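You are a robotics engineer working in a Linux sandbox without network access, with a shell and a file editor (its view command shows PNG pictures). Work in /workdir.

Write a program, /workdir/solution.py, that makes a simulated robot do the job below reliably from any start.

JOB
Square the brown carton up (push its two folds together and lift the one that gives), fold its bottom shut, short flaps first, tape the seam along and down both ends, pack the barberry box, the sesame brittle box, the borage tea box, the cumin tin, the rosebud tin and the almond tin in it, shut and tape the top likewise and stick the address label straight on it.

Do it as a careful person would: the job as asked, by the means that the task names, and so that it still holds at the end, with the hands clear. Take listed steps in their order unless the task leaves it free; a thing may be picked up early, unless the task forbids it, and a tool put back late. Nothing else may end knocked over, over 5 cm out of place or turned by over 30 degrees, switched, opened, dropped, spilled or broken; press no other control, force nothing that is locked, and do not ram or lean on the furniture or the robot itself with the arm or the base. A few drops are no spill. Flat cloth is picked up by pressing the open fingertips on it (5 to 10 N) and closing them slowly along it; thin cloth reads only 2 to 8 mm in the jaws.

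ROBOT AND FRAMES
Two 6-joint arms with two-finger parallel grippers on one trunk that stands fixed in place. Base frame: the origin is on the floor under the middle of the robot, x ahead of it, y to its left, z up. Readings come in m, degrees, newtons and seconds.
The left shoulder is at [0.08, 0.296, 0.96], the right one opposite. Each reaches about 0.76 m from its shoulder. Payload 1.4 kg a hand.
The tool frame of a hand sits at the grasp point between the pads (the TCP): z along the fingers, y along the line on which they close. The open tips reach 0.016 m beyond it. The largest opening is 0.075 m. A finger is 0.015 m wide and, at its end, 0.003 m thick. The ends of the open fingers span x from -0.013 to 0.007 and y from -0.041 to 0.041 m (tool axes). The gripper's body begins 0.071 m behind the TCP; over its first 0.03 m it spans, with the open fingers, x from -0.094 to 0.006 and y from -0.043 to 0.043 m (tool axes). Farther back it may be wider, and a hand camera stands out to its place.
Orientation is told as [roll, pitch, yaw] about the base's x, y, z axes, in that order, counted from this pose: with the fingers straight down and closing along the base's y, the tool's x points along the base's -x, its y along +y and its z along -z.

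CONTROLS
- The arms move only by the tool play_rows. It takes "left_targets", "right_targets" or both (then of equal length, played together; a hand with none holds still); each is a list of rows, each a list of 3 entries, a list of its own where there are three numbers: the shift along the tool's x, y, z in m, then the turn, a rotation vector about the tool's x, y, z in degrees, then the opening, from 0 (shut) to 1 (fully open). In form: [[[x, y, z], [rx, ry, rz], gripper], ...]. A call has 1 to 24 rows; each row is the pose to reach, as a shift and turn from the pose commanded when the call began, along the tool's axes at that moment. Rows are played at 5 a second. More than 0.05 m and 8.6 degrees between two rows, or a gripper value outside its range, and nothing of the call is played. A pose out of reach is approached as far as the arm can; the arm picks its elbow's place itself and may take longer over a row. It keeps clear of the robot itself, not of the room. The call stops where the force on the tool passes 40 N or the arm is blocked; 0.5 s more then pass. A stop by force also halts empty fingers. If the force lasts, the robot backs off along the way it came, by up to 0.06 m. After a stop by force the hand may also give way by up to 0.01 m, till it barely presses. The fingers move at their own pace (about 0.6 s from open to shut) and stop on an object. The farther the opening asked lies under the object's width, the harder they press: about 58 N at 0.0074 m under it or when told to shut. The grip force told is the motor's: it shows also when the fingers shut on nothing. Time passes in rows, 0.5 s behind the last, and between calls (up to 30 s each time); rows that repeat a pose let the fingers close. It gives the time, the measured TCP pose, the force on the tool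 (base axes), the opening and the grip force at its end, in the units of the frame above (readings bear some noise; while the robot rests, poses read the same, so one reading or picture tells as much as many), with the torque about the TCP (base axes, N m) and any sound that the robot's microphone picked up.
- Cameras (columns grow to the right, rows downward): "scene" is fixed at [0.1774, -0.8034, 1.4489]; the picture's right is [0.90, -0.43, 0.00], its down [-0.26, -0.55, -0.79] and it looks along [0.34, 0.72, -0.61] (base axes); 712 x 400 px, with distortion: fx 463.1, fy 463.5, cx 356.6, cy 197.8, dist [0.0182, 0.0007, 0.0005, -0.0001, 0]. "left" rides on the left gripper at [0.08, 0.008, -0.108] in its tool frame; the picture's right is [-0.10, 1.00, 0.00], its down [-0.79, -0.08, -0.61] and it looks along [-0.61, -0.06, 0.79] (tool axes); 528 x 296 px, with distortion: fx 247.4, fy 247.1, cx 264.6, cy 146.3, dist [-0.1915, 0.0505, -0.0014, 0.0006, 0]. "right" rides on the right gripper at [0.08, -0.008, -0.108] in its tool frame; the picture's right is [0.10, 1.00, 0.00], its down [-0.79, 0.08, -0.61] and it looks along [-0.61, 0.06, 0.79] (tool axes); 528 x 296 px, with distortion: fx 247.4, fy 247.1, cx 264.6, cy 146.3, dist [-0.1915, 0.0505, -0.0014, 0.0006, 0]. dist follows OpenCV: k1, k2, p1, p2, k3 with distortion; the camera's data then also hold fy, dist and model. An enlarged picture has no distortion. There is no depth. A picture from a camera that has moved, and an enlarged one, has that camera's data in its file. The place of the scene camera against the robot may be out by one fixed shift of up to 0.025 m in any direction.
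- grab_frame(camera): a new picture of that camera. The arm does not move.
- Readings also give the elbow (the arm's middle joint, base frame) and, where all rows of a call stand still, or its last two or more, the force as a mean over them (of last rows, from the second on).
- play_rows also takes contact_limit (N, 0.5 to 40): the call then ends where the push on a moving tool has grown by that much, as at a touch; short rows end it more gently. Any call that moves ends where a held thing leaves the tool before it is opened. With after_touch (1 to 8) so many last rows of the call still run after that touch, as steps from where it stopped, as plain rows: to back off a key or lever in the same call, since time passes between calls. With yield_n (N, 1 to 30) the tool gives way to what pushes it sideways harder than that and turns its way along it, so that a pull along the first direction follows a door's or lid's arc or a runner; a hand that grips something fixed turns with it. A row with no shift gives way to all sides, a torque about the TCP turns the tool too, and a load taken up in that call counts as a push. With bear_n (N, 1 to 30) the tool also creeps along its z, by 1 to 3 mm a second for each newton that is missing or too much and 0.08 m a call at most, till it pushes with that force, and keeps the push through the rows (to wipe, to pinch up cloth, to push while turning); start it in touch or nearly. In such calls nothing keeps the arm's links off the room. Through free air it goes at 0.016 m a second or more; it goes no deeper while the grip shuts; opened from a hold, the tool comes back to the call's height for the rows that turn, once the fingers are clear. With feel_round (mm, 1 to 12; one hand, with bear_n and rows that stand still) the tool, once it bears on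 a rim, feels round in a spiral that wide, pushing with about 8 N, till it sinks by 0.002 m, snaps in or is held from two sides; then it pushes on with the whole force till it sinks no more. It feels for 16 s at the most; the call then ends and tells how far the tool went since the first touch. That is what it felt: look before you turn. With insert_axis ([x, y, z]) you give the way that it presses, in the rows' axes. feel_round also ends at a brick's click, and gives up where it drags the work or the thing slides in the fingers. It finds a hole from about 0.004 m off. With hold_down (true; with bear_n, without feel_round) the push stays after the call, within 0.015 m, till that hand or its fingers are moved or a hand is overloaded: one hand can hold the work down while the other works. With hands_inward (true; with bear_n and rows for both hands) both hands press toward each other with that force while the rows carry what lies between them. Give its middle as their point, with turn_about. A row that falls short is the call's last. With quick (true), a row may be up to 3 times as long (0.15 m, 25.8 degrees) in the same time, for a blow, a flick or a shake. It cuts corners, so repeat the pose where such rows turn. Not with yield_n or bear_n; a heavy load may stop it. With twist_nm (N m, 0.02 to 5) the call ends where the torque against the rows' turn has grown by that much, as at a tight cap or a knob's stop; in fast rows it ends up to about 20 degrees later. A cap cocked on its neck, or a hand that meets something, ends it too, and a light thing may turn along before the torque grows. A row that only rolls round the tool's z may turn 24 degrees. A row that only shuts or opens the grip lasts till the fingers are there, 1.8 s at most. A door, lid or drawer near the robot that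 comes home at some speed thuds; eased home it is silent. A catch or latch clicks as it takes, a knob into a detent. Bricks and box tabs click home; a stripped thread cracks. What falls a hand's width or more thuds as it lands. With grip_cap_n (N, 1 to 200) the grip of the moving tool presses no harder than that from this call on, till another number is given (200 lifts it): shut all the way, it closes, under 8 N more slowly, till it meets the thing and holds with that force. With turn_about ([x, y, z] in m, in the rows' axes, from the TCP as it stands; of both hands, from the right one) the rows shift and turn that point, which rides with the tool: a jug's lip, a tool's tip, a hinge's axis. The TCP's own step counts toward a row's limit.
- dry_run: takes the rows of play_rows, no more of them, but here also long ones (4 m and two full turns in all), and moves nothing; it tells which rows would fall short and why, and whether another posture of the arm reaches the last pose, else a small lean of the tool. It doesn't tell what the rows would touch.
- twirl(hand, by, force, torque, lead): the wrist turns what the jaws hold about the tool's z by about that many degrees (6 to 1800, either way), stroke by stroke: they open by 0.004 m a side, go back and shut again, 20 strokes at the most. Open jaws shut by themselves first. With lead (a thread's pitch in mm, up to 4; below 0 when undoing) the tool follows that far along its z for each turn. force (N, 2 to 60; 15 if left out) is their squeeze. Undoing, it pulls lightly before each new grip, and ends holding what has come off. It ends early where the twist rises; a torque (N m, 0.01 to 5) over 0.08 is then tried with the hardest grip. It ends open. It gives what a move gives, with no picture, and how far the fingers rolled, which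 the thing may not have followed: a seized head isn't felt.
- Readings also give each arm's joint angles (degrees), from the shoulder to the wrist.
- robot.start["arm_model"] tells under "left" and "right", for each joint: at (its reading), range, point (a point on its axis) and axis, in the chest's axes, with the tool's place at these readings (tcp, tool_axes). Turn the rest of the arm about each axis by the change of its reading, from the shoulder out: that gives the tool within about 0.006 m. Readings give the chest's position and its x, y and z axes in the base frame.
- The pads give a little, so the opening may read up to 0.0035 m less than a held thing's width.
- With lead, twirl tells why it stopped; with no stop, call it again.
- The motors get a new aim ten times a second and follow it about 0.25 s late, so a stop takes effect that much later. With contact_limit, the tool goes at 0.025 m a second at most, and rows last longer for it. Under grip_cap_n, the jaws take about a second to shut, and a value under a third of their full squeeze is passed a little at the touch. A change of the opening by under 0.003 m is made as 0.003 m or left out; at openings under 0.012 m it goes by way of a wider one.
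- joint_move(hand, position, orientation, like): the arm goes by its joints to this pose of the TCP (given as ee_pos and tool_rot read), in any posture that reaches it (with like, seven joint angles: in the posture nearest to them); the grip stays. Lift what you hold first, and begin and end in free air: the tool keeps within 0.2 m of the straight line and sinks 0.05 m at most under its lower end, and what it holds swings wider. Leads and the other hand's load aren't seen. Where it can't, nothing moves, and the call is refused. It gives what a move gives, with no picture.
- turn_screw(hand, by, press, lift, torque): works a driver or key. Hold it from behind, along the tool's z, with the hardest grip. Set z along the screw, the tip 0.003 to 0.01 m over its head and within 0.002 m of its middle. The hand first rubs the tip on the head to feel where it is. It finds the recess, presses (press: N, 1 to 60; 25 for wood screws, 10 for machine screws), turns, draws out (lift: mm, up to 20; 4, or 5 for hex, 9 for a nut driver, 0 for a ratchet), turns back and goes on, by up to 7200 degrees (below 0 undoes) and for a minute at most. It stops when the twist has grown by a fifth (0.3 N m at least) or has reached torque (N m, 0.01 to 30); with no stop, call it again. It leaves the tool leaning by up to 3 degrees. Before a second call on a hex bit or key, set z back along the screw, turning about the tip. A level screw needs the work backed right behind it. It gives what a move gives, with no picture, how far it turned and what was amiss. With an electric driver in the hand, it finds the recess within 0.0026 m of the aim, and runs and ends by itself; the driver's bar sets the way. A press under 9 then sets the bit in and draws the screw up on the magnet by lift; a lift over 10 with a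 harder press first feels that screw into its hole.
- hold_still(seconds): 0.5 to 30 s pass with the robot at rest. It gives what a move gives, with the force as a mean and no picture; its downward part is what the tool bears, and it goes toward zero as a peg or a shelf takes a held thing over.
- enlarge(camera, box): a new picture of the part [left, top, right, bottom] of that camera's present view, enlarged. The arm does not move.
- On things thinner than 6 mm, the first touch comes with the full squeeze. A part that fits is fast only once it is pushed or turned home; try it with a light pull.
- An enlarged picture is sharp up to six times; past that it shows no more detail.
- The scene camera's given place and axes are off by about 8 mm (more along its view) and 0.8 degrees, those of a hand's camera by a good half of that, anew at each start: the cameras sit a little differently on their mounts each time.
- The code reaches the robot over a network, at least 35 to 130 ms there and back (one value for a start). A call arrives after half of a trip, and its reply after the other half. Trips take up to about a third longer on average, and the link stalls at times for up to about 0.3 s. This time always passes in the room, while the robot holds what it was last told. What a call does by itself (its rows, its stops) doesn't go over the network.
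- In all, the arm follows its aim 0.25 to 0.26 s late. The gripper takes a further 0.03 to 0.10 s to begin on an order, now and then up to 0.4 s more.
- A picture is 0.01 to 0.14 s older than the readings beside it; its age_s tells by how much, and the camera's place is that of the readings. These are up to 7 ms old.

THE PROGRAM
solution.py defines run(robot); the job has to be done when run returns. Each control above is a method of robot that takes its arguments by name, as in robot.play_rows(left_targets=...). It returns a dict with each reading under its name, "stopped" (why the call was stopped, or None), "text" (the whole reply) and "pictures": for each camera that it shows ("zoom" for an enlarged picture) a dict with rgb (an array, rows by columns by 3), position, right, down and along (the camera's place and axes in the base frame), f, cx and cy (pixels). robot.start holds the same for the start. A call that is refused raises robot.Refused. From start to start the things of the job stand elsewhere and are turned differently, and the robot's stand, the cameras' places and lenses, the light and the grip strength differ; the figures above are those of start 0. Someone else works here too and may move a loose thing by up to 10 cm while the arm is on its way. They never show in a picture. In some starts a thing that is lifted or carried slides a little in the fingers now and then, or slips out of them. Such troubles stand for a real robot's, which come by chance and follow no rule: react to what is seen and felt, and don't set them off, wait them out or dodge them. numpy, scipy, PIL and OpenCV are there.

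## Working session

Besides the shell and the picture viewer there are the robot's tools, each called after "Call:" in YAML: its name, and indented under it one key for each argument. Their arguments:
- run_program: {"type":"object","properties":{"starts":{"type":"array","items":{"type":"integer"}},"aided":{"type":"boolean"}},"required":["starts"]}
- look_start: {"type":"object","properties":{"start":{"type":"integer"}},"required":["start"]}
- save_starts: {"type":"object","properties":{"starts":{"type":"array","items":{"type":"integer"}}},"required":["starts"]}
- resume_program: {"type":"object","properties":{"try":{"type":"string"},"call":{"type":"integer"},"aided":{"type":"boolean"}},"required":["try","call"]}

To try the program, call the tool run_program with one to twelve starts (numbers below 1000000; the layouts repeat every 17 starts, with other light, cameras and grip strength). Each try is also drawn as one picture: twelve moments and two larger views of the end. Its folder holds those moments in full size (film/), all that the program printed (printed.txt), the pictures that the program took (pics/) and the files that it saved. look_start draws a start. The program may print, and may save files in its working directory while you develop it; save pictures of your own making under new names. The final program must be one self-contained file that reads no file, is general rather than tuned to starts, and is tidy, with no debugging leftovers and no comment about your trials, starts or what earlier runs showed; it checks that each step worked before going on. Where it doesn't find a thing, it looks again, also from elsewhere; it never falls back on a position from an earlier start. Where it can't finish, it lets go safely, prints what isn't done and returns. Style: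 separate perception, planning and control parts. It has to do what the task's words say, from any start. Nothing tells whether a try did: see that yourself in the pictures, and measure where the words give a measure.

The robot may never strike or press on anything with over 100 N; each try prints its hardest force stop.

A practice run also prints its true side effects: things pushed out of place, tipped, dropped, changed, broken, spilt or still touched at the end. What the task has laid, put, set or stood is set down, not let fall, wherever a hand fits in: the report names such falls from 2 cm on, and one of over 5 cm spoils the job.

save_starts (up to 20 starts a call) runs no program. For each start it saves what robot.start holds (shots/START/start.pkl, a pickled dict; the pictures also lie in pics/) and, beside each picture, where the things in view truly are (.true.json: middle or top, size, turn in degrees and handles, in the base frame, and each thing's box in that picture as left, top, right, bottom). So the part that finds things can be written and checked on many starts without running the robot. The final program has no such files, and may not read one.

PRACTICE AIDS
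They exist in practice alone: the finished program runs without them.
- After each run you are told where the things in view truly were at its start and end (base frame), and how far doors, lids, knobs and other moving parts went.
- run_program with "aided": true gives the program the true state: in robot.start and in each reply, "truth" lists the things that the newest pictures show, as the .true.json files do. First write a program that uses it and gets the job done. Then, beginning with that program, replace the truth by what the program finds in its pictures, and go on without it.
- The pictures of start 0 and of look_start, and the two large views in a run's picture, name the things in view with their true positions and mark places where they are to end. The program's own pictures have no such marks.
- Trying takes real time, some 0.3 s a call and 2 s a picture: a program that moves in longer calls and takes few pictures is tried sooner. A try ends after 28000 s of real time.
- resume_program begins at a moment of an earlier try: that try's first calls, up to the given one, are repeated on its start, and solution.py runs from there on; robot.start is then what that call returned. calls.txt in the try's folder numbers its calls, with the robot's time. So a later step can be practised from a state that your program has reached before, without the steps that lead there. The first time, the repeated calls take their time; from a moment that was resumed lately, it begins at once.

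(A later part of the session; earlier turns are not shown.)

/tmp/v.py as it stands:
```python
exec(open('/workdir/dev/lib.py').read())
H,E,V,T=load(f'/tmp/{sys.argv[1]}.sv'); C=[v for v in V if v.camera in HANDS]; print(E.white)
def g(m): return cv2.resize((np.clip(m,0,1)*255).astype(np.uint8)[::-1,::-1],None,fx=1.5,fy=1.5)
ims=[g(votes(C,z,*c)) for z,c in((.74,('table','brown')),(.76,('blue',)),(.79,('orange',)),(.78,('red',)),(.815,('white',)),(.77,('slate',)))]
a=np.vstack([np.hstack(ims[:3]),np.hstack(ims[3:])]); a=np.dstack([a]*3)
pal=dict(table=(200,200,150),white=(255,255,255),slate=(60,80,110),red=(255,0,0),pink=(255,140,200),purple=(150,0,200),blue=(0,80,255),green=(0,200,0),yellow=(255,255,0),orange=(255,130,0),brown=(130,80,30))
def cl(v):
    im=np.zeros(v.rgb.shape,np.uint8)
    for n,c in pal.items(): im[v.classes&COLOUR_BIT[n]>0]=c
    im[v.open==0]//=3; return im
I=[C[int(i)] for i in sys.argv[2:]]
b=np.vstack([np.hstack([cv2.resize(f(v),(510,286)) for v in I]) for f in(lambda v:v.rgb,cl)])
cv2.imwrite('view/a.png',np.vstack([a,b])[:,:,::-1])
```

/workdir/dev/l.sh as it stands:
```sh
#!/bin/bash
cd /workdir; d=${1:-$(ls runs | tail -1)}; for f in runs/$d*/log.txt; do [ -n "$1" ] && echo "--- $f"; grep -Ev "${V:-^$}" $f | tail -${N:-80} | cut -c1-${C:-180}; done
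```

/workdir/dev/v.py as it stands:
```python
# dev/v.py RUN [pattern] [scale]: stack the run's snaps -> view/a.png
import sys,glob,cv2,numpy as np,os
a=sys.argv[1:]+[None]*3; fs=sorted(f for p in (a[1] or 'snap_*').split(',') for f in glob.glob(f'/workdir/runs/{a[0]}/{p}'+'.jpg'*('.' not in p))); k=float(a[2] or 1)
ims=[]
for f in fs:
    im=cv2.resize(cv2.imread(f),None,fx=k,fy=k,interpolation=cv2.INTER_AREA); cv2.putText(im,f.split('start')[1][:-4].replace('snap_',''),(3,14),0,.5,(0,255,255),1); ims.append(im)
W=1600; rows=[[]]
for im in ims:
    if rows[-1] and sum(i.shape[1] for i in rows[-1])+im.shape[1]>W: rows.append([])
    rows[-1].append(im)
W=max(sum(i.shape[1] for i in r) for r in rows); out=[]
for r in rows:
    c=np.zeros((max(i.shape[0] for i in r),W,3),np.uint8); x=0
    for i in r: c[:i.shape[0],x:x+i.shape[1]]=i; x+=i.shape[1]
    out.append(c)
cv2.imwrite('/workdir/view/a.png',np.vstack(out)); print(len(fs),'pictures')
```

Call:
run_program:
  starts: [0,1,3,4,5,6,7,8]
  aided: true

```text
start 0: the program ran to its end; ended at 1026 s after 541 calls; force stops 1, the hardest at 45 N; side effects: none; picture: runs/088_start0/film.png
truly, at the start (base frame, m): brown carton middle [0.444, 0.068, 0.742], turned -88.0 degrees; barberry box middle [0.397, 0.281, 0.758], turned -3.0 degrees; brown carton inside top [0.399, 0.067, 0.818], turned -88.0 degrees; sesame brittle box middle [0.693, 0.408, 0.755], turned -106.0 degrees; borage tea box middle [0.676, 0.06, 0.76], turned 10.0 degrees; cumin tin middle [0.393, 0.407, 0.759], turned -2.0 degrees; rosebud tin middle [0.495, 0.242, 0.76], turned 177.0 degrees; almond tin middle [0.61, 0.235, 0.76], turned 11.0 degrees; address label middle [0.479, -0.459, 0.815], turned -127.0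 degrees; brown carton back bottom flap middle [0.361, -0.085, 0.751], turned to 0.0 degrees (shut 90.0, open 0.0); brown carton right bottom flap middle [0.366, -0.12, 0.744], turned to -0.0 degrees (shut 90.0, open 0.0); brown carton front bottom flap middle [0.355, 0.065, 0.742], turned to 0.0 degrees (shut 90.0, open 0.0); brown carton left bottom flap middle [0.357, 0.1, 0.748], turned to 0.0 degrees (shut 90.0, open 0.0); brown carton back wall middle [0.45, -0.081, 0.751], turned to 178.0 degrees (shut 90.0, open 0.0); brown carton left wall middle [0.442, 0.103, 0.748], turned to 2.0 degrees (shut 90.0, open 0.0); brown carton right wall middle [0.451, -0.117, 0.744], turned to 2.0 degrees (shut 90.0, open 0.0)
truly, at the end (base frame, m): brown carton middle [0.449, -0.209, 0.792], turned 168.0 degrees; barberry box middle [0.618, 0.308, 0.758], turned 116.0 degrees; sesame brittle box middle [0.693, 0.408, 0.755], turned -106.0 degrees; borage tea box middle [0.388, 0.523, 0.76], turned -28.0 degrees; cumin tin middle [0.393, 0.407, 0.759], turned -2.0 degrees; rosebud tin middle [0.486, 0.578, 0.76], turned -129.0 degrees; almond tin middle [0.488, 0.453, 0.76], turned 121.0 degrees; address label middle [0.479, -0.459, 0.815], turned -127.0 degrees
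truly, parts that move: brown carton back bottom flap turns from 90 (shut) to 0 (open) degrees: 0 at the start, -9.2 to 90.3 on the way, 90.2 at the end; brown carton right bottom flap turns from 90 (shut) to 0 (open) degrees: -0 at the start, -0.4 to 148.4 on the way, 89.9 at the end; brown carton front bottom flap turns from 90 (shut) to 0 (open) degrees: 0 at the start, -1.4 to 90.3 on the way, 90.1 at the end; brown carton left bottom flap turns from 90 (shut) to 0 (open) degrees: 0 at the start, -0.8 to 145.9 on the way, 89.9 at the end; brown carton back wall turns from 90 (shut) to 0 (open) degrees: 178 at the start, 68.1 to 178 on the way, 92.6 at the end; brown carton left wall turns from 90 (shut) to 0 (open) degrees: 2 at the start, 2 to 111.9 on the way, 87.4 at the end; brown carton right wall turns from 90 (shut) to 0 (open) degrees: 2 at the start, 2 to 111.9 on the way, 87.4 at the end; brown carton left top flap turns from 90 (shut) to 0 (open) degrees: 0 at the start, -1.6 to 0.2 on the way, -1.4 at the end
Trying to turn the carton over: the carton is not as it should be.
Trying to turn the carton over: a move ended early (stopped in row 1 (right hand): the force on the tool passed its limit at 45 N (the readings are from after the stop); the commanded pose is now the measured one).

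start 1: the program ran to its end; ended at 1796 s after 1011 calls; force stops 0; side effects: none; picture: runs/088_start1/film.png
truly, at the start (base frame, m): brown carton middle [0.505, 0.025, 0.742], turned -90.0 degrees; barberry box middle [0.354, 0.188, 0.758], turned 74.0 degrees; brown carton inside top [0.46, 0.025, 0.818], turned -90.0 degrees; sesame brittle box middle [0.693, 0.108, 0.755], turned 18.0 degrees; borage tea box middle [0.512, 0.234, 0.76], turned -37.0 degrees; cumin tin middle [0.666, 0.256, 0.759], turned 32.0 degrees; rosebud tin middle [0.508, 0.332, 0.76], turned -98.0 degrees; almond tin middle [0.61, 0.396, 0.76], turned 67.0 degrees; address label middle [0.56, -0.49, 0.815], turned -90.0 degrees; brown carton back bottom flap middle [0.416, -0.125, 0.751], turned to 0.0 degrees (shut 90.0, open 0.0); brown carton front bottom flap middle [0.416, 0.025, 0.742], turned to 0.0 degrees (shut 90.0, open 0.0); brown carton right bottom flap middle [0.42, -0.16, 0.744], turned to -0.0 degrees (shut 90.0, open 0.0); brown carton left bottom flap middle [0.42, 0.06, 0.748], turned to 0.0 degrees (shut 90.0, open 0.0); brown carton back wall middle [0.505, -0.125, 0.751], turned to 178.0 degrees (shut 90.0, open 0.0); brown carton right wall middle [0.505, -0.16, 0.744], turned to 2.0 degrees (shut 90.0, open 0.0); brown carton left wall middle [0.505, 0.06, 0.748], turned to 2.0 degrees (shut 90.0, open 0.0)
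truly, at the end (base frame, m): brown carton middle [0.496, -0.003, 0.792], turned -153.0 degrees; address label middle [0.445, 0.089, 0.845], turned -63.0 degrees
truly, parts that move: brown carton back bottom flap turns from 90 (shut) to 0 (open) degrees: 0 at the start, -8.1 to 90.3 on the way, 90 at the end; brown carton front bottom flap turns from 90 (shut) to 0 (open) degrees: 0 at the start, -1.5 to 90.3 on the way, 90 at the end; brown carton right bottom flap turns from 90 (shut) to 0 (open) degrees: -0 at the start, -1 to 143.6 on the way, 89.7 at the end; brown carton left bottom flap turns from 90 (shut) to 0 (open) degrees: 0 at the start, -0.6 to 148.3 on the way, 89.7 at the end; brown carton back wall turns from 90 (shut) to 0 (open) degrees: 178 at the start, 69.4 to 178 on the way, 90.2 at the end; brown carton right wall turns from 90 (shut) to 0 (open) degrees: 2 at the start, 2 to 110.6 on the way, 89.8 at the end; brown carton left wall turns from 90 (shut) to 0 (open) degrees: 2 at the start, 2 to 110.6 on the way, 89.8 at the end; brown carton left top flap turns from 90 (shut) to 0 (open) degrees: 0 at the start, -1.4 to 132.2 on the way, 89.9 at the end
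Trying to shut and tape the bottom: the carton is not as it should be.

start 3: the program ran to its end; ended at 1815 s after 1025 calls; force stops 0; side effects: none; picture: runs/088_start3/film.png
truly, at the start (base frame, m): brown carton middle [0.387, 0.019, 0.742], turned -79.0 degrees; barberry box middle [0.517, 0.302, 0.758], turned 75.0 degrees; brown carton inside top [0.344, 0.01, 0.818], turned -79.0 degrees; sesame brittle box middle [0.624, 0.383, 0.755], turned 128.0 degrees; borage tea box middle [0.626, 0.225, 0.76], turned -11.0 degrees; cumin tin middle [0.414, 0.323, 0.759], turned -89.0 degrees; rosebud tin middle [0.397, 0.412, 0.76], turned 39.0 degrees; almond tin middle [0.562, 0.139, 0.76], turned 178.0 degrees; address label middle [0.456, -0.532, 0.815], turned -125.0 degrees; brown carton back bottom flap middle [0.33, -0.146, 0.751], turned to 0.0 degrees (shut 90.0, open 0.0); brown carton front bottom flap middle [0.3, 0.001, 0.742], turned to 0.0 degrees (shut 90.0, open 0.0); brown carton left bottom flap middle [0.297, 0.037, 0.748], turned to 0.0 degrees (shut 90.0, open 0.0); brown carton back wall middle [0.417, -0.128, 0.751], turned to 178.0 degrees (shut 90.0, open 0.0); brown carton left wall middle [0.38, 0.053, 0.748], turned to 2.0 degrees (shut 90.0, open 0.0); brown carton left top flap middle [0.464, 0.07, 0.748], turned to 0.0 degrees (shut 90.0, open 0.0); brown carton back top flap middle [0.504, -0.11, 0.751], turned to 0.0 degrees (shut 90.0, open 0.0)
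truly, at the end (base frame, m): brown carton middle [0.501, -0.009, 0.792], turned -153.0 degrees; address label middle [0.457, 0.083, 0.845], turned -64.0 degrees
truly, parts that move: brown carton back bottom flap turns from 90 (shut) to 0 (open) degrees: 0 at the start, -9 to 90.3 on the way, 90 at the end; brown carton front bottom flap turns from 90 (shut) to 0 (open) degrees: 0 at the start, -1.5 to 90.3 on the way, 90 at the end; brown carton left bottom flap turns from 90 (shut) to 0 (open) degrees: 0 at the start, -0.3 to 148.1 on the way, 89.7 at the end; brown carton back wall turns from 90 (shut) to 0 (open) degrees: 178 at the start, 70.4 to 178 on the way, 90.2 at the end; brown carton left wall turns from 90 (shut) to 0 (open) degrees: 2 at the start, 2 to 109.6 on the way, 89.8 at the end; brown carton left top flap turns from 90 (shut) to 0 (open) degrees: 0 at the start, -1.4 to 132.3 on the way, 89.9 at the end; brown carton back top flap turns from 90 (shut) to 0 (open) degrees: 0 at the start, -0.8 to 90.3 on the way, 90.2 at the end; brown carton front top flap turns from 90 (shut) to 0 (open) degrees: 0 at the start, -1.5 to 90.3 on the way, 90.1 at the end

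start 4: the program ran to its end; ended at 1211 s after 643 calls; force stops 0; side effects: none; picture: runs/088_start4/film.png
truly, at the start (base frame, m): brown carton middle [0.376, 0.088, 0.742], turned -84.0 degrees; barberry box middle [0.3, 0.323, 0.758], turned -156.0 degrees; brown carton inside top [0.331, 0.084, 0.818], turned -84.0 degrees; sesame brittle box middle [0.568, 0.303, 0.755], turned 111.0 degrees; borage tea box middle [0.444, 0.316, 0.76], turned -10.0 degrees; cumin tin middle [0.292, 0.475, 0.759], turned -97.0 degrees; rosebud tin middle [0.445, 0.412, 0.76], turned 98.0 degrees; almond tin middle [0.435, 0.549, 0.76], turned 152.0 degrees; address label middle [0.455, -0.415, 0.815], turned -97.0 degrees; brown carton back bottom flap middle [0.302, -0.07, 0.751], turned to 0.0 degrees (shut 90.0, open 0.0); brown carton front bottom flap middle [0.287, 0.079, 0.742], turned to 0.0 degrees (shut 90.0, open 0.0); brown carton left bottom flap middle [0.288, 0.115, 0.748], turned to 0.0 degrees (shut 90.0, open 0.0); brown carton back wall middle [0.39, -0.061, 0.751], turned to 178.0 degrees (shut 90.0, open 0.0); brown carton left wall middle [0.372, 0.123, 0.748], turned to 2.0 degrees (shut 90.0, open 0.0); brown carton back top flap middle [0.479, -0.053, 0.751], turned to 0.0 degrees (shut 90.0, open 0.0); brown carton front top flap middle [0.464, 0.097, 0.742], turned to 0.0 degrees (shut 90.0, open 0.0)
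truly, at the end (base frame, m): brown carton middle [0.448, 0.028, 0.792], turned -173.0 degrees; barberry box middle [0.3, 0.323, 0.758], turned -156.0 degrees; brown carton inside top [0.439, 0.104, 0.748], turned -173.0 degrees; sesame brittle box middle [0.266, 0.62, 0.755], turned 148.0 degrees; borage tea box middle [0.564, 0.37, 0.76], turned -82.0 degrees; cumin tin middle [0.292, 0.475, 0.759], turned -97.0 degrees; rosebud tin middle [0.445, 0.412, 0.76], turned 98.0 degrees; almond tin middle [0.435, 0.549, 0.76], turned 152.0 degrees; address label middle [0.455, -0.415, 0.815], turned -97.0 degrees; brown carton back top flap middle [0.42, 0.209, 0.867], turned to -50.2 degrees (shut 90.0, open 0.0); red tape gun middle [0.281, -0.375, 0.769], turned 60.0 degrees; brown carton back wall middle [0.423, 0.18, 0.792], turned to 92.6 degrees (shut 90.0, open 0.0); brown carton right top flap middle [0.324, 0.091, 0.877], turned to -0.6 degrees (shut 90.0, open 0.0)
truly, parts that move: brown carton back bottom flap turns from 90 (shut) to 0 (open) degrees: 0 at the start, -8.5 to 90.3 on the way, 90 at the end; brown carton front bottom flap turns from 90 (shut) to 0 (open) degrees: 0 at the start, -1.4 to 90.3 on the way, 90 at the end; brown carton left bottom flap turns from 90 (shut) to 0 (open) degrees: 0 at the start, -0.2 to 148.1 on the way, 89.7 at the end; brown carton back wall turns from 90 (shut) to 0 (open) degrees: 178 at the start, 69.2 to 178 on the way, 92.6 at the end; brown carton left wall turns from 90 (shut) to 0 (open) degrees: 2 at the start, 2 to 110.8 on the way, 87.4 at the end; brown carton back top flap turns from 90 (shut) to 0 (open) degrees: 0 at the start, -98.6 to 8.5 on the way, -50.2 at the end; brown carton front top flap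 turns from 90 (shut) to 0 (open) degrees: 0 at the start, -90.4 to 9.1 on the way, -42.3 at the end; brown carton left top flap turns from 90 (shut) to 0 (open) degrees: 0 at the start, -82 to 2 on the way, -44.4 at the end
Trying to turn the carton over: the carton is not as it should be.
Trying to turn the carton over: the carton is not as it should be.
Trying to turn the carton over: the carton is not as it should be.
Trying to pack the sesame brittle box: the flap is not in the fingers.
Trying to pack the sesame brittle box: the flap is not in the fingers.
Trying to pack the sesame brittle box: the flap is not in the fingers.
Trying to pack the sesame brittle box: the flap is not in the fingers.

start 5: the program ran to its end; ended at 925 s after 534 calls; force stops 0; side effects: pc brittle is still touched; picture: runs/088_start5/film.png
truly, at the start (base frame, m): brown carton middle [0.435, 0.019, 0.742], turned -64.0 degrees; barberry box middle [0.387, 0.226, 0.758], turned 142.0 degrees; brown carton inside top [0.394, 0.0, 0.818], turned -64.0 degrees; sesame brittle box middle [0.701, 0.415, 0.755], turned -48.0 degrees; borage tea box middle [0.638, 0.234, 0.76], turned -117.0 degrees; cumin tin middle [0.559, 0.392, 0.759], turned 42.0 degrees; rosebud tin middle [0.434, 0.407, 0.76], turned 132.0 degrees; almond tin middle [0.498, 0.28, 0.76], turned 104.0 degrees; address label middle [0.511, -0.507, 0.815], turned -116.0 degrees; brown carton left bottom flap middle [0.343, 0.013, 0.748], turned to 0.0 degrees (shut 90.0, open 0.0); brown carton front bottom flap middle [0.355, -0.02, 0.742], turned to 0.0 degrees (shut 90.0, open 0.0); brown carton left wall middle [0.419, 0.051, 0.748], turned to 2.0 degrees (shut 90.0, open 0.0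); brown carton back bottom flap middle [0.421, -0.154, 0.751], turned to 0.0 degrees (shut 90.0, open 0.0); brown carton back wall middle [0.5, -0.115, 0.751], turned to 178.0 degrees (shut 90.0, open 0.0); brown carton left top flap middle [0.495, 0.088, 0.748], turned to 0.0 degrees (shut 90.0, open 0.0); brown carton front top flap middle [0.514, 0.058, 0.742], turned to 0.0 degrees (shut 90.0, open 0.0)
truly, at the end (base frame, m): brown carton middle [0.489, 0.038, 0.792], turned -123.0 degrees; barberry box middle [0.341, 0.322, 0.758], turned -84.0 degrees; sesame brittle box middle [0.229, 0.492, 1.027], turned 49.0 degrees; borage tea box middle [0.638, 0.234, 0.76], turned -117.0 degrees; cumin tin middle [0.559, 0.392, 0.759], turned 42.0 degrees; rosebud tin middle [0.434, 0.407, 0.76], turned 132.0 degrees; almond tin middle [0.366, 0.522, 0.76], turned -132.0 degrees; address label middle [0.511, -0.507, 0.815], turned -116.0 degrees; red tape gun middle [0.339, -0.444, 0.769], turned 57.0 degrees; brown carton back top flap middle [0.357, 0.117, 0.881], turned to -0.1 degrees (shut 90.0, open 0.0); brown carton left top flap middle [0.485, 0.172, 0.877], turned to -1.3 degrees (shut 90.0, open 0.0)
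truly, parts that move: brown carton left bottom flap turns from 90 (shut) to 0 (open) degrees: 0 at the start, -0.2 to 150.2 on the way, 89.9 at the end; brown carton front bottom flap turns from 90 (shut) to 0 (open) degrees: 0 at the start, -0.5 to 90.3 on the way, 90.2 at the end; brown carton left wall turns from 90 (shut) to 0 (open) degrees: 2 at the start, 2 to 111.4 on the way, 87.4 at the end; brown carton back bottom flap turns from 90 (shut) to 0 (open) degrees: 0 at the start, -9.8 to 90.3 on the way, 90.2 at the end; brown carton back wall turns from 90 (shut) to 0 (open) degrees: 178 at the start, 68.6 to 178 on the way, 92.6 at the end; brown carton left top flap turns from 90 (shut) to 0 (open) degrees: 0 at the start, -1.4 to 1.3 on the way, -1.3 at the end; brown carton front top flap turns from 90 (shut) to 0 (open) degrees: 0 at the start, -0.5 to 1.6 on the way, 0.8 at the end; brown carton back top flap turns from 90 (shut) to 0 (open) degrees: 0 at the start, -0.1 to 1.2 on the way, -0.1 at the end
Trying to pack the sesame brittle box: a move ended early (stopped in row 3 (left hand): the held thing left the tool; the commanded pose is now the measured one).
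Trying to pack the sesame brittle box: the sesame brittle box is not to be seen.
Trying to pack the sesame brittle box: the sesame brittle box is not to be seen.
Trying to pack the sesame brittle box: the sesame brittle box is not to be seen.

start 6: the program ran to its end; ended at 1351 s after 714 calls; force stops 1, the hardest at 40 N; side effects: none; picture: runs/088_start6/film.png
truly, at the start (base frame, m): barberry box middle [0.369, 0.366, 0.758], turned 66.0 degrees; brown carton inside top [0.46, 0.075, 0.818], turned -90.0 degrees; sesame brittle box middle [0.515, 0.295, 0.755], turned -95.0 degrees; borage tea box middle [0.499, 0.433, 0.76], turned 177.0 degrees; cumin tin middle [0.647, 0.305, 0.759], turned -107.0 degrees; rosebud tin middle [0.677, 0.17, 0.76], turned -102.0 degrees; almond tin middle [0.714, 0.412, 0.76], turned 141.0 degrees; address label middle [0.56, -0.44, 0.815], turned -90.0 degrees; brown carton back bottom flap middle [0.416, -0.075, 0.751], turned to 0.0 degrees (shut 90.0, open 0.0); brown carton right bottom flap middle [0.42, -0.11, 0.744], turned to -0.0 degrees (shut 90.0, open 0.0); brown carton front bottom flap middle [0.416, 0.075, 0.742], turned to 0.0 degrees (shut 90.0, open 0.0); brown carton left bottom flap middle [0.42, 0.11, 0.748], turned to 0.0 degrees (shut 90.0, open 0.0); brown carton back wall middle [0.505, -0.075, 0.751], turned to 178.0 degrees (shut 90.0, open 0.0); brown carton right wall middle [0.505, -0.11, 0.744], turned to 2.0 degrees (shut 90.0, open 0.0); brown carton left wall middle [0.505, 0.11, 0.748], turned to 2.0 degrees (shut 90.0, open 0.0); brown carton back top flap middle [0.594, -0.075, 0.751], turned to 0.0 degrees (shut 90.0, open 0.0)
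truly, at the end (base frame, m): brown carton middle [0.439, -0.03, 0.742], turned -91.0 degrees; barberry box middle [0.369, 0.366, 0.758], turned 66.0 degrees; brown carton inside top [0.394, -0.029, 0.818], turned -91.0 degrees; sesame brittle box middle [0.369, 0.597, 0.755], turned -45.0 degrees; borage tea box middle [0.499, 0.433, 0.76], turned 177.0 degrees; cumin tin middle [0.647, 0.305, 0.759], turned -107.0 degrees; rosebud tin middle [0.391, 0.497, 0.76], turned -130.0 degrees; almond tin middle [0.714, 0.412, 0.76], turned 141.0 degrees; address label middle [0.56, -0.44, 0.815], turned -90.0 degrees; red tape gun middle [0.39, -0.412, 0.769], turned 59.0 degrees
truly, parts that move: brown carton back bottom flap turns from 90 (shut) to 0 (open) degrees: 0 at the start, -0.1 to 0.3 on the way, 0.3 at the end; brown carton right bottom flap turns from 90 (shut) to 0 (open) degrees: -0 at the start, -0.7 to -0 on the way, -0.7 at the end; brown carton front bottom flap turns from 90 (shut) to 0 (open) degrees: 0 at the start, 0 to 1.2 on the way, 0.7 at the end; brown carton left bottom flap turns from 90 (shut) to 0 (open) degrees: 0 at the start, 0 to 0.1 on the way, 0.1 at the end; brown carton back wall turns from 90 (shut) to 0 (open) degrees: 178 at the start, 113.1 to 178 on the way, 156.5 at the end; brown carton right wall turns from 90 (shut) to 0 (open) degrees: 2 at the start, 2 to 66.9 on the way, 23.5 at the end; brown carton left wall turns from 90 (shut) to 0 (open) degrees: 2 at the start, 2 to 66.9 on the way, 23.5 at the end; brown carton back top flap turns from 90 (shut) to 0 (open) degrees: 0 at the start, 0 to 0.4 on the way, 0.4 at the end
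Trying to square the carton up: a move ended early (stopped in row 5 (right hand): the force on the tool passed its limit at 40 N (the readings are from after the stop); the commanded pose is now the measured one).
Trying to square the carton up: the carton does not open.
Trying to square the carton up: the carton does not open.
Trying to square the carton up: the carton does not open.

start 7: the program ran to its end; ended at 1822 s after 1043 calls; force stops 0; side effects: none; picture: runs/088_start7/film.png
truly, at the start (base frame, m): brown carton middle [0.398, 0.059, 0.742], turned -85.0 degrees; barberry box middle [0.356, 0.477, 0.758], turned -8.0 degrees; brown carton inside top [0.354, 0.055, 0.818], turned -85.0 degrees; sesame brittle box middle [0.415, 0.356, 0.755], turned 69.0 degrees; borage tea box middle [0.56, 0.303, 0.76], turned -118.0 degrees; cumin tin middle [0.378, 0.244, 0.759], turned -31.0 degrees; rosebud tin middle [0.31, 0.385, 0.76], turned -150.0 degrees; almond tin middle [0.579, 0.161, 0.76], turned -130.0 degrees; address label middle [0.409, -0.471, 0.815], turned -84.0 degrees; brown carton front bottom flap middle [0.31, 0.052, 0.742], turned to 0.0 degrees (shut 90.0, open 0.0); brown carton back bottom flap middle [0.322, -0.097, 0.751], turned to 0.0 degrees (shut 90.0, open 0.0); brown carton left bottom flap middle [0.311, 0.087, 0.748], turned to 0.0 degrees (shut 90.0, open 0.0); brown carton right bottom flap middle [0.328, -0.132, 0.744], turned to -0.0 degrees (shut 90.0, open 0.0); brown carton left wall middle [0.396, 0.094, 0.748], turned to 2.0 degrees (shut 90.0, open 0.0); brown carton back wall middle [0.41, -0.09, 0.751], turned to 178.0 degrees (shut 90.0, open 0.0); brown carton right wall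 middle [0.413, -0.126, 0.744], turned to 2.0 degrees (shut 90.0, open 0.0)
truly, at the end (base frame, m): brown carton middle [0.499, -0.016, 0.792], turned -153.0 degrees; address label middle [0.453, 0.075, 0.845], turned -63.0 degrees; label feeder middle [0.435, -0.468, 0.777], turned -84.0 degrees
truly, parts that move: brown carton front bottom flap turns from 90 (shut) to 0 (open) degrees: 0 at the start, -1.5 to 90.3 on the way, 90 at the end; brown carton back bottom flap turns from 90 (shut) to 0 (open) degrees: 0 at the start, -11.1 to 90.3 on the way, 90 at the end; brown carton left bottom flap turns from 90 (shut) to 0 (open) degrees: 0 at the start, -0.5 to 149.1 on the way, 89.7 at the end; brown carton right bottom flap turns from 90 (shut) to 0 (open) degrees: -0 at the start, -0.8 to 150.7 on the way, 89.7 at the end; brown carton left wall turns from 90 (shut) to 0 (open) degrees: 2 at the start, 2 to 112.4 on the way, 89.7 at the end; brown carton back wall turns from 90 (shut) to 0 (open) degrees: 178 at the start, 67.6 to 178 on the way, 90.3 at the end; brown carton right wall turns from 90 (shut) to 0 (open) degrees: 2 at the start, 2 to 112.4 on the way, 89.7 at the end; brown carton left top flap turns from 90 (shut) to 0 (open) degrees: 0 at the start, -1.4 to 132.3 on the way, 89.9 at the end
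Trying to make room: a move ended early (stopped in row 5 (left hand): the held thing left the tool; the commanded pose is now the measured one).

start 8: the program ran to its end; ended at 1847 s after 956 calls; force stops 0; side effects: none; picture: runs/088_start8/film.png
truly, at the start (base frame, m): barberry box middle [0.636, 0.499, 0.758], turned 174.0 degrees; brown carton inside top [0.46, 0.125, 0.818], turned -90.0 degrees; sesame brittle box middle [0.562, 0.327, 0.755], turned 147.0 degrees; borage tea box middle [0.673, 0.249, 0.76], turned -111.0 degrees; cumin tin middle [0.375, 0.496, 0.759], turned -49.0 degrees; rosebud tin middle [0.394, 0.415, 0.76], turned -14.0 degrees; almond tin middle [0.702, 0.408, 0.76], turned -156.0 degrees; address label middle [0.56, -0.39, 0.815], turned -90.0 degrees; brown carton back bottom flap middle [0.416, -0.025, 0.751], turned to 0.0 degrees (shut 90.0, open 0.0); brown carton right bottom flap middle [0.42, -0.06, 0.744], turned to -0.0 degrees (shut 90.0, open 0.0); brown carton left bottom flap middle [0.42, 0.16, 0.748], turned to 0.0 degrees (shut 90.0, open 0.0); brown carton front bottom flap middle [0.416, 0.125, 0.742], turned to 0.0 degrees (shut 90.0, open 0.0); brown carton back wall middle [0.505, -0.025, 0.751], turned to 178.0 degrees (shut 90.0, open 0.0); brown carton right wall middle [0.505, -0.06, 0.744], turned to 2.0 degrees (shut 90.0, open 0.0); brown carton left wall middle [0.505, 0.16, 0.748], turned to 2.0 degrees (shut 90.0, open 0.0); brown carton back top flap middle [0.594, -0.025, 0.751], turned to 0.0 degrees (shut 90.0, open 0.0)
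truly, at the end (base frame, m): brown carton middle [0.417, -0.017, 0.742], turned -92.0 degrees; barberry box middle [0.636, 0.499, 0.758], turned 174.0 degrees; brown carton inside top [0.372, -0.016, 0.819], turned -92.0 degrees; sesame brittle box middle [0.51, 0.428, 0.755], turned -74.0 degrees; borage tea box middle [0.383, 0.624, 0.76], turned -45.0 degrees; cumin tin middle [0.375, 0.496, 0.759], turned -49.0 degrees; rosebud tin middle [0.394, 0.415, 0.76], turned -14.0 degrees; almond tin middle [0.702, 0.408, 0.76], turned -156.0 degrees; address label middle [0.56, -0.39, 0.815], turned -90.0 degrees; red tape gun middle [0.399, -0.355, 0.769], turned -89.0 degrees
truly, parts that move: brown carton back bottom flap turns from 90 (shut) to 0 (open) degrees: 0 at the start, 0 to 0.5 on the way, 0.5 at the end; brown carton right bottom flap turns from 90 (shut) to 0 (open) degrees: -0 at the start, -0.8 to -0 on the way, -0.8 at the end; brown carton left bottom flap turns from 90 (shut) to 0 (open) degrees: 0 at the start, 0 to 0.1 on the way, 0.1 at the end; brown carton front bottom flap turns from 90 (shut) to 0 (open) degrees: 0 at the start, 0 to 1.2 on the way, 0.9 at the end; brown carton back wall turns from 90 (shut) to 0 (open) degrees: 178 at the start, 114.5 to 178 on the way, 148.3 at the end; brown carton right wall turns from 90 (shut) to 0 (open) degrees: 2 at the start, 2 to 65.5 on the way, 31.7 at the end; brown carton left wall turns from 90 (shut) to 0 (open) degrees: 2 at the start, 2 to 65.5 on the way, 31.7 at the end; brown carton back top flap turns from 90 (shut) to 0 (open) degrees: 0 at the start, 0 to 0.7 on the way, 0.7 at the end
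Trying to make room: a move ended early (stopped in row 4 (left hand): the held thing left the tool; the commanded pose is now the measured one).
Trying to square the carton up: the carton does not open.
Trying to square the carton up: the carton does not open.
Trying to square the carton up: the carton does not open.
Trying to square the carton up: the carton does not slide into place.
```

```bash
cd /workdir
for s in 1 3 7; do V='^\[[0-9]*\] (roll|fold|FIT|SPOT|gun in|down|push|inside|packed|rise|shear|creased)' N=16 C=150 dev/l.sh 088_start$s; done; python3 dev/v.py '088_start[137]' 'snap_*done1[26]*' 1.0
```

```text
--- runs/088_start1/log.txt
[704] == 12 shut and tape the top t=1244
[796] spanned (-2.8 -4.6 0.7)
[882] seam [[-1.0, -1.0, -1.0, 0.6, 0.6, 0.7, 0.7, 0.7, 0.7, 0.6, 0.6], [-1.0, 0.7, 0.7, 0.7, 0.7, 0.7, 0.8, 0.7, 0.8, 0.7, 0.8], [0.8, 0.8, 0.7, 0.8,
[883] done 12 C(467 2.0 748) y149 t90 sh90 b:90,90,90,90 t:90,90,90,90
[883] == 13 set the carton for the label t=1566
[891] clamp ['(-9.9 -9.6 -3.1)', '(11 2.0 -1.3)']
[911] clamp ['(-9.3 -5.4 -1.2)', '(6.2 6.5 -0.3)']
[923] done 13 C(461 65 748) y-152 t90 sh90 b:90,90,90,90 t:90,90,90,90
[923] == 14 put the tape gun back t=1661
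[949] done 14 C(461 65 748) y-152 t90 sh90 b:90,90,90,90 t:90,90,90,90
[949] == 15 stick the label on t=1695
[985] label (-3.1 1.0) -0.118 109 0.991
[1007] label (-2.6 0.9) -0.281 200 0.985
[1008] done 15 C(460 65 748) y-153 t90 sh90 b:90,90,90,90 t:90,90,90,90
[1008] == 16 take the hands clear t=1788
[1011] done 16 C(460 65 748) y-153 t90 sh90 b:90,90,90,90 t:90,90,90,90
--- runs/088_start3/log.txt
[794] spanned (-0.0 -1.9 0.1)
[881] seam [[-1.0, -1.0, -1.0, 0.6, 0.7, 0.7, 0.7, 0.7, 0.6, 0.7, 0.7], [-1.0, 0.5, 0.7, 0.7, 0.7, 0.7, 0.7, 0.7, 0.7, 0.7, 0.7], [0.7, 0.7, 0.7, 0.7,
[882] done 12 C(486 4.0 748) y152 t90 sh90 b:90,90,90,90 t:90,90,90,90
[882] == 13 set the carton for the label t=1549
[890] clamp ['(-15 -11 -6.1)', '(9.9 3.8 -3.1)']
[910] clamp ['(-16 -9.5 -4.1)', '(7.1 6.6 -1.8)']
[930] clamp ['(-13 -7.0 -2.4)', '(4.8 6.5 -1.8)']
[942] done 13 C(466 59 748) y-153 t90 sh90 b:90,90,90,90 t:90,90,90,90
[942] == 14 put the tape gun back t=1688
[965] done 14 C(466 59 748) y-153 t90 sh90 b:90,90,90,90 t:90,90,90,90
[965] == 15 stick the label on t=1716
[999] label (2.8 0.6) -0.712 146 1.0
[1021] label (2.4 0.1) -0.514 199 0.985
[1022] done 15 C(466 60 748) y-153 t90 sh90 b:90,90,90,90 t:90,90,90,90
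[1022] == 16 take the hands clear t=1807
[1025] done 16 C(466 60 748) y-153 t90 sh90 b:90,90,90,90 t:90,90,90,90
--- runs/088_start7/log.txt
[807] spanned (-5.1 -3.8 -1.4)
[892] seam [[-1.0, -1.0, -1.0, 0.6, 0.6, 0.6, 0.6, 0.7, 0.6, 0.6, 0.6], [-1.0, -1.0, 0.7, 0.7, 0.7, 0.7, 0.7, 0.7, 0.7, 0.7, 0.7], [0.7, 0.7, 0.7, 0.7
[893] done 12 C(461 -16 748) y144 t90 sh90 b:90,90,90,90 t:90,90,90,90
[893] == 13 set the carton for the label t=1544
[901] clamp ['(-12 -9.4 -4.4)', '(10 2.3 -2.5)']
[921] clamp ['(-13 -8.5 -1.6)', '(7.6 4.6 -0.7)']
[941] clamp ['(-11 -5.9 -0.8)', '(0.8 2.9 -3.9)']
[953] done 13 C(465 53 748) y-153 t90 sh90 b:90,90,90,90 t:90,90,90,90
[953] == 14 put the tape gun back t=1684
[979] done 14 C(465 53 748) y-153 t90 sh90 b:90,90,90,90 t:90,90,90,90
[979] == 15 stick the label on t=1720
[1017] label (-0.0 -1.3) -0.609 178 0.989
[1039] label (-0.4 -1.3) -0.597 203 0.99
[1040] done 15 C(464 52 748) y-153 t90 sh90 b:90,90,90,90 t:90,90,90,90
[1040] == 16 take the hands clear t=1814
[1043] done 16 C(464 52 748) y-153 t90 sh90 b:90,90,90,90 t:90,90,90,90
6 pictures
```

View /workdir/view/a.png

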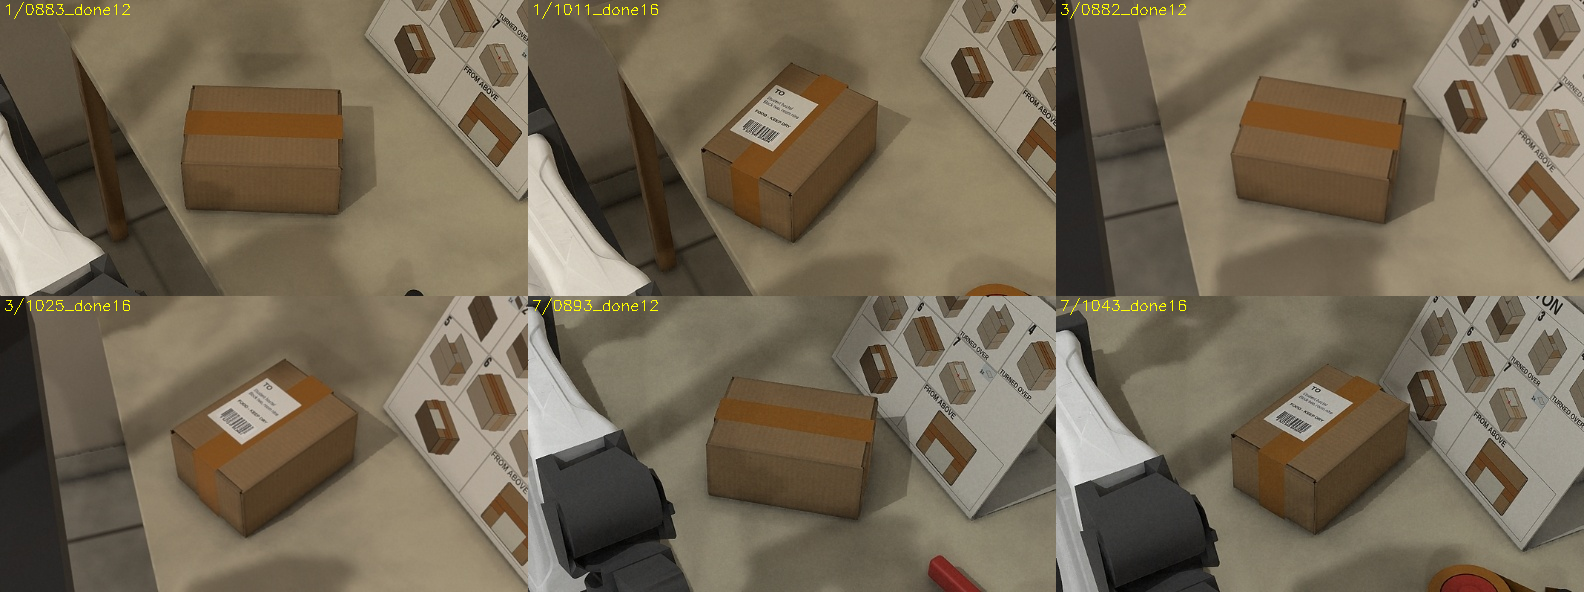

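```bash
cd /workdir && for s in 0 1 3 4 5 6 7 8; do d=runs/088_start$s; echo $s $(stat -c %y $d/ck1.pkl | cut -c12-19) $(ls -t $d/*.jpg | head -1 | xargs stat -c %y | cut -c12-19); done; for s in 6 8 7; do echo "-- $s"; awk '/== 3/{p=1} /== 4/{p=0} p' runs/088_start$s/log.txt | head -42 | cut -c1-140; done
```

```text
0 06:19:51 06:39:08
1 06:20:08 06:58:20
3 06:19:42 06:58:34
4 06:20:08 06:42:15
5 06:19:42 06:37:29
6 06:20:09 06:39:41
7 06:20:06 06:58:25
8 06:19:53 06:46:19
-- 6
[123] == 3 square the carton up t=207
[131] FIT (502 75) [90.2  1.4] moved (-0.4 0.3) n584 s0.99 err (-2.6 0.2 0.0) 0.2d
[131] slide 7 ((38, 12), (0, 0), 0) [0.46  0.1   0.742]
[145] rise (-1.3 -1.8) ['(-0.4 -2.9 0.1)', '(0.7 2.2 0.7)']
[146] clamped ['(-0.4 1.5 -0.6)', '(0.5 -2.3 -0.5)']
[147] slid ['(-4.6 3.9 -1.3)', '(-3.0 -1.3 2.2)']
[157] FIT (464 100) [90.3  1.4] moved (4.2 -0.2) n560 s0.99 err (-41 25 0.0) 0.3d
[168] rise (-1.3 -1.3) ['(1.8 -1.9 0.3)', '(-0.1 3.0 0.3)']
[169] push 0 5 (3.7) (1.7 3.2 0.2) (1.3 -0.5 -0.0)
[170] push 8 6 (3.4) (0.5 3.5 0.2) (0.1 0.2 2.8)
[171] push 8 12 (4.8) (1.3 4.1 0.2) (-1.2 -0.9 -3.7)
[172] push 10 17 (5.9) (2.0 4.9 0.5) (-2.1 -1.3 -3.6)
[173] push 13 19 (5.9) (1.3 5.4 0.4) (-2.8 -0.9 -5.2)
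[174] push 24 17 (-0.8) (2.2 4.4 0.9) (-4.8 3.7 -7.7)
[175] push 24 22 (1.0) (2.1 5.0 0.8) (-5.8 1.4 -15)
[176] STOP stopped in row 5 (right hand): the force on the tool passed its limit at 40 N (the readings are from after the stop); the command
[178] FAIL Trouble('a move ended early (stopped in row 5 (right hand): the force on the tool passed its limit at 40 N (the readings are from
[181] state C(424 90 818) y-89 t0 sh10 b:-0,-0,0,0 t:0,-0,0,0
[194] FIT (466 91) [91.5  8.8] moved (1.8 -8.8) n507 s0.90 err (-2.9 0.0 0.0) 0.5d
[205] rise (-1.0 -1.3) ['(0.5 -3.4 1.8)', '(-0.4 1.9 -0.6)']
[206] push 0 5 (3.7) (0.8 1.4 0.6) (-0.1 -2.5 -1.4)
[207] push 8 6 (4.0) (1.2 1.4 0.4) (0.1 -2.8 -1.8)
[208] push 8 12 (5.8) (0.8 1.8 0.7) (-0.8 -4.5 -6.9)
[209] push 10 17 (8.8) (1.3 2.6 0.8) (-1.4 -7.1 -13)
[210] push 13 19 (12) (1.7 2.7 1.0) (-2.9 -11 -22)
[211] push 24 17 (101) (14 46 -9.7) (8.0 -61 -41)
[212] push 0 4 (37) (4.4 18 -4.6) (1.7 -20 -12)
[222] FIT (453 79) [92.4 18.7] moved (-13 -12) n524 s0.97 err (-2.7 0.1 0.0) 0.4d
[235] rise (-1.2 -2.4) ['(0.6 -3.4 0.6)', '(-0.4 2.3 0.1)']
[236] push 0 5 (3.0) (0.5 0.8 1.2) (-0.1 -2.8 -2.4)
[237] push 8 6 (3.9) (1.2 0.9 1.4) (-0.4 -3.7 -3.4)
[238] push 8 12 (8.5) (1.5 1.5 0.7) (-0.0 -9.0 -15)
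[239] push 10 17 (103) (9.2 45 -13) (13 -62 -31)
[240] push 0 4 (34) (4.6 15 -2.4) (1.3 -20 -10)
[250] FIT (438 70) [94.1 20.7] moved (-16 -8.8) n502 s0.95 err (-3.2 0.4 0.0) 0.1d
[261] rise (-0.9 -4.0) ['(0.4 -2.6 0.0)', '(-1.0 2.6 -0.8)']
[262] push 0 5 (3.6) (0.7 1.7 0.0) (-0.6 -2.5 -2.9)
[263] push 8 6 (4.6) (1.1 1.4 0.3) (-0.9 -4.4 -7.0)
[264] push 8 12 (62) (3.0 24 -7.3) (7.2 -41 -24)
[265] push 0 4 (34) (1.6 15 -4.2) (2.5 -20 -11)
[275] FIT (433 63) [95.6 20.6] moved (-5.2 -7.8) n511 s0.97 err (-3.4 0.6 0.0) 0.6d
[287] rise (-0.8 -5.5) ['(0.8 -2.4 0.1)', '(0.6 2.1 0.3)']
-- 8
[170] == 3 square the carton up t=293
[177] FIT (507 121) [89.7  1.7] moved (-0.2 0.3) n580 s1.00 err (1.6 -3.9 0.0) -0.3d
[177] slide 7 ((38, 38), (0, 0), 0) [0.46  0.12  0.742]
[190] rise (-0.3 -0.7) ['(-1.2 -0.7 0.3)', '(1.2 1.9 0.0)']
[191] clamped ['(0.0 3.6 -0.4)', '(1.1 -2.9 -1.0)']
[192] slid ['(-2.9 6.8 -0.3)', '(-0.1 -1.4 1.8)']
[202] FIT (459 117) [90.3  1.8] moved (-0.5 -2.8) n551 s0.99 err (-46 -7.8 0.0) 0.3d
[215] rise (-1.3 0.1) ['(-1.7 -2.3 -0.1)', '(1.0 1.5 -0.1)']
[216] push 0 5 (5.1) (-1.9 2.1 -0.6) (2.1 -3.0 0.1)
[217] push 8 6 (5.0) (-1.3 2.4 -0.2) (0.8 -2.4 1.5)
[218] push 8 12 (7.4) (-2.0 3.6 -0.7) (0.3 -4.0 -2.6)
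[219] push 10 17 (9.0) (-1.4 3.7 -0.3) (-1.8 -6.0 -10)
[220] push 13 19 (11) (-1.0 3.8 0.1) (-1.7 -8.6 -15)
[221] push 24 17 (23) (-1.1 3.6 1.1) (-1.8 -26 -35)
[222] push 0 4 (8.3) (-0.4 2.6 0.8) (-1.1 -5.8 -8.5)
[232] FIT (461 118) [90.4  5.1] moved (1.8 0.8) n552 s1.00 err (-44 -7.0 0.0) 0.4d
[245] rise (-1.1 -1.8) ['(1.4 -1.5 1.1)', '(0.9 1.9 0.0)']
[246] push 0 5 (5.7) (0.6 3.1 -0.2) (1.8 -2.6 0.3)
[247] push 8 6 (5.5) (0.7 3.3 -0.2) (0.4 -2.2 1.4)
[248] push 8 12 (7.9) (1.1 3.9 -0.3) (0.1 -4.3 -4.4)
[249] push 10 17 (9.4) (1.1 4.2 0.0) (-0.7 -5.8 -8.4)
[250] push 13 19 (12) (1.2 4.1 0.2) (-1.5 -9.6 -18)
[251] push 24 17 (104) (14 47 -8.3) (12 -61 -26)
[252] push 0 4 (43) (5.9 20 -5.3) (1.5 -23 -9.7)
[262] FIT (456 102) [91.2 20.9] moved (-5.4 -16) n511 s0.98 err (1.8 -2.8 0.0) 0.2d
[275] rise (-0.3 -3.2) ['(-1.2 -0.8 1.0)', '(0.1 3.0 -0.7)']
[276] push 0 5 (4.3) (-1.6 2.9 0.0) (0.2 -1.6 -0.7)
[277] push 8 6 (4.8) (-2.1 3.0 -0.2) (0.3 -2.1 -2.3)
[278] push 8 12 (57) (2.8 26 -5.7) (2.2 -33 -21)
[279] push 0 4 (35) (0.3 17 -4.0) (1.6 -19 -8.5)
[289] FIT (449 92) [92.2 20.6] moved (-6.3 -10) n496 s0.98 err (1.5 -3.7 0.0) 0.2d
[302] rise (-0.9 -4.8) ['(-0.1 -1.9 0.9)', '(1.5 1.4 -1.0)']
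[303] push 0 5 (5.3) (-1.0 2.3 -0.1) (1.7 -3.3 -2.5)
[304] push 8 6 (5.5) (-0.4 2.2 -0.2) (1.3 -3.9 -4.4)
[305] push 8 12 (66) (4.6 29 -7.7) (5.6 -40 -25)
[306] push 0 4 (34) (1.1 17 -3.8) (3.4 -18 -10)
[316] FIT (434 79) [94.6 20.8] moved (-15 -13) n485 s0.94 err (1.2 -3.9 0.0) -0.4d
[329] rise (-0.7 -6.6) ['(1.3 -2.2 0.9)', '(-0.7 0.8 -0.4)']
[330] push 0 5 (6.2) (0.2 1.9 0.5) (-0.4 -5.1 -4.2)
[331] push 8 6 (6.6) (0.5 1.8 0.5) (-0.7 -5.8 -5.4)
[332] push 8 12 (61) (5.5 24 -5.6) (4.9 -40 -25)
[333] push 0 4 (34) (2.3 15 -2.9) (3.6 -20 -9.2)
-- 7
[161] == 3 square the carton up t=253
[168] FIT (393 66) [94.9  1.7] moved (0.2 -0.0) n562 s1.00 err (-4.8 6.9 0.0) -0.1d
[168] slide 7 ((25, 38), (0, 0), 0) [0.445 0.12  0.742]
[181] rise (-0.5 -0.4) ['(-0.1 -1.3 -0.5)', '(-0.6 2.3 -0.9)']
[182] clamped ['(0.3 3.0 0.5)', '(-0.8 -2.4 -1.4)']
[183] slid ['(9.3 4.2 1.1)', '(1.3 -2.9 -1.1)']
[193] FIT (437 119) [90.7  1.7] moved (-7.8 -1.1) n555 s0.99 err (39 60 0.0) -4.3d
[204] rise (-0.8 -0.9) ['(0.2 -0.4 0.0)', '(0.6 2.2 0.9)']
[205] push 0 5 (6.2) (0.4 3.8 0.0) (0.4 -2.4 1.6)
[206] push 8 6 (5.7) (0.8 4.1 -0.4) (1.3 -1.4 3.6)
[207] push 8 12 (6.7) (1.0 4.5 0.0) (0.3 -2.2 0.6)
[208] push 10 17 (7.8) (1.4 5.0 -0.1) (-2.0 -2.9 -1.1)
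[209] push 13 19 (7.4) (1.7 5.1 0.1) (-3.4 -2.6 -2.0)
[210] push 24 17 (1.8) (1.9 4.0 0.1) (-5.2 1.5 -4.2)
[211] push 24 22 (3.6) (2.2 4.7 0.4) (-5.7 -0.7 -9.8)
[212] push 24 27 (4.3) (2.8 4.7 0.2) (-6.4 -2.1 -14)
[213] push 0 4 (9.2) (1.5 3.1 -0.0) (1.1 -6.1 -1.7)
[223] FIT (435 120) [90.6  1.7] moved (-2.0 0.7) n556 s0.99 err (37 61 0.0) -4.4d
[236] rise (-0.7 0.7) ['(2.8 -1.5 0.6)', '(-0.8 1.6 -0.8)']
[237] push 0 5 (6.6) (2.1 3.6 -1.2) (-1.7 -3.0 -0.9)
[238] push 8 6 (5.8) (3.2 3.5 -0.2) (-0.5 -2.1 3.5)
[239] push 8 12 (7.7) (3.2 3.9 0.1) (-1.8 -4.0 -2.8)
[240] push 10 17 (9.8) (3.5 4.4 -0.1) (-4.1 -5.9 -6.2)
[241] push 13 19 (11) (3.8 4.3 0.2) (-4.5 -7.4 -9.2)
[242] push 24 17 (19) (4.4 4.1 1.5) (-4.9 -20 -26)
[243] push 32 8 (13) (4.7 3.1 1.4) (-4.7 -13 -14)
[244] push 45 5 (8.6) (3.5 2.6 1.5) (-1.5 -9.3 -7.6)
[245] push 55 4 (3.4) (3.9 2.5 1.7) (1.6 -2.4 -1.5)
[246] push 66 4 (3.1) (3.6 2.3 1.7) (0.4 -3.1 -2.6)
[247] push 77 4 (4.4) (3.6 2.3 1.7) (0.7 -6.0 -4.0)
[248] push 88 4 (5.3) (3.6 2.3 1.7) (2.6 -7.8 -4.4)
[249] push 97 4 (3.8) (3.6 2.3 1.7) (4.0 -6.4 -4.1)
[250] push 107 4 (-0.3) (3.5 1.9 1.6) (5.4 -0.9 -2.7)
[260] FIT (434 117) [87.6 49.4] moved (-1.2 -2.2) n485 s0.92 err (-6.0 7.4 0.0) 0.6d
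[282] FIT (393 75) [87.9 46.5  0.4  0.5 -0.2  1. ] moved (0.5 4.7) n451 s0.93 err (-4.4 8.5 0.5) -0.1d
[283] done 3 C(420 117 911) y-92 t90 sh47 b:0,-0,1,1 t:-1,1,0,0
```

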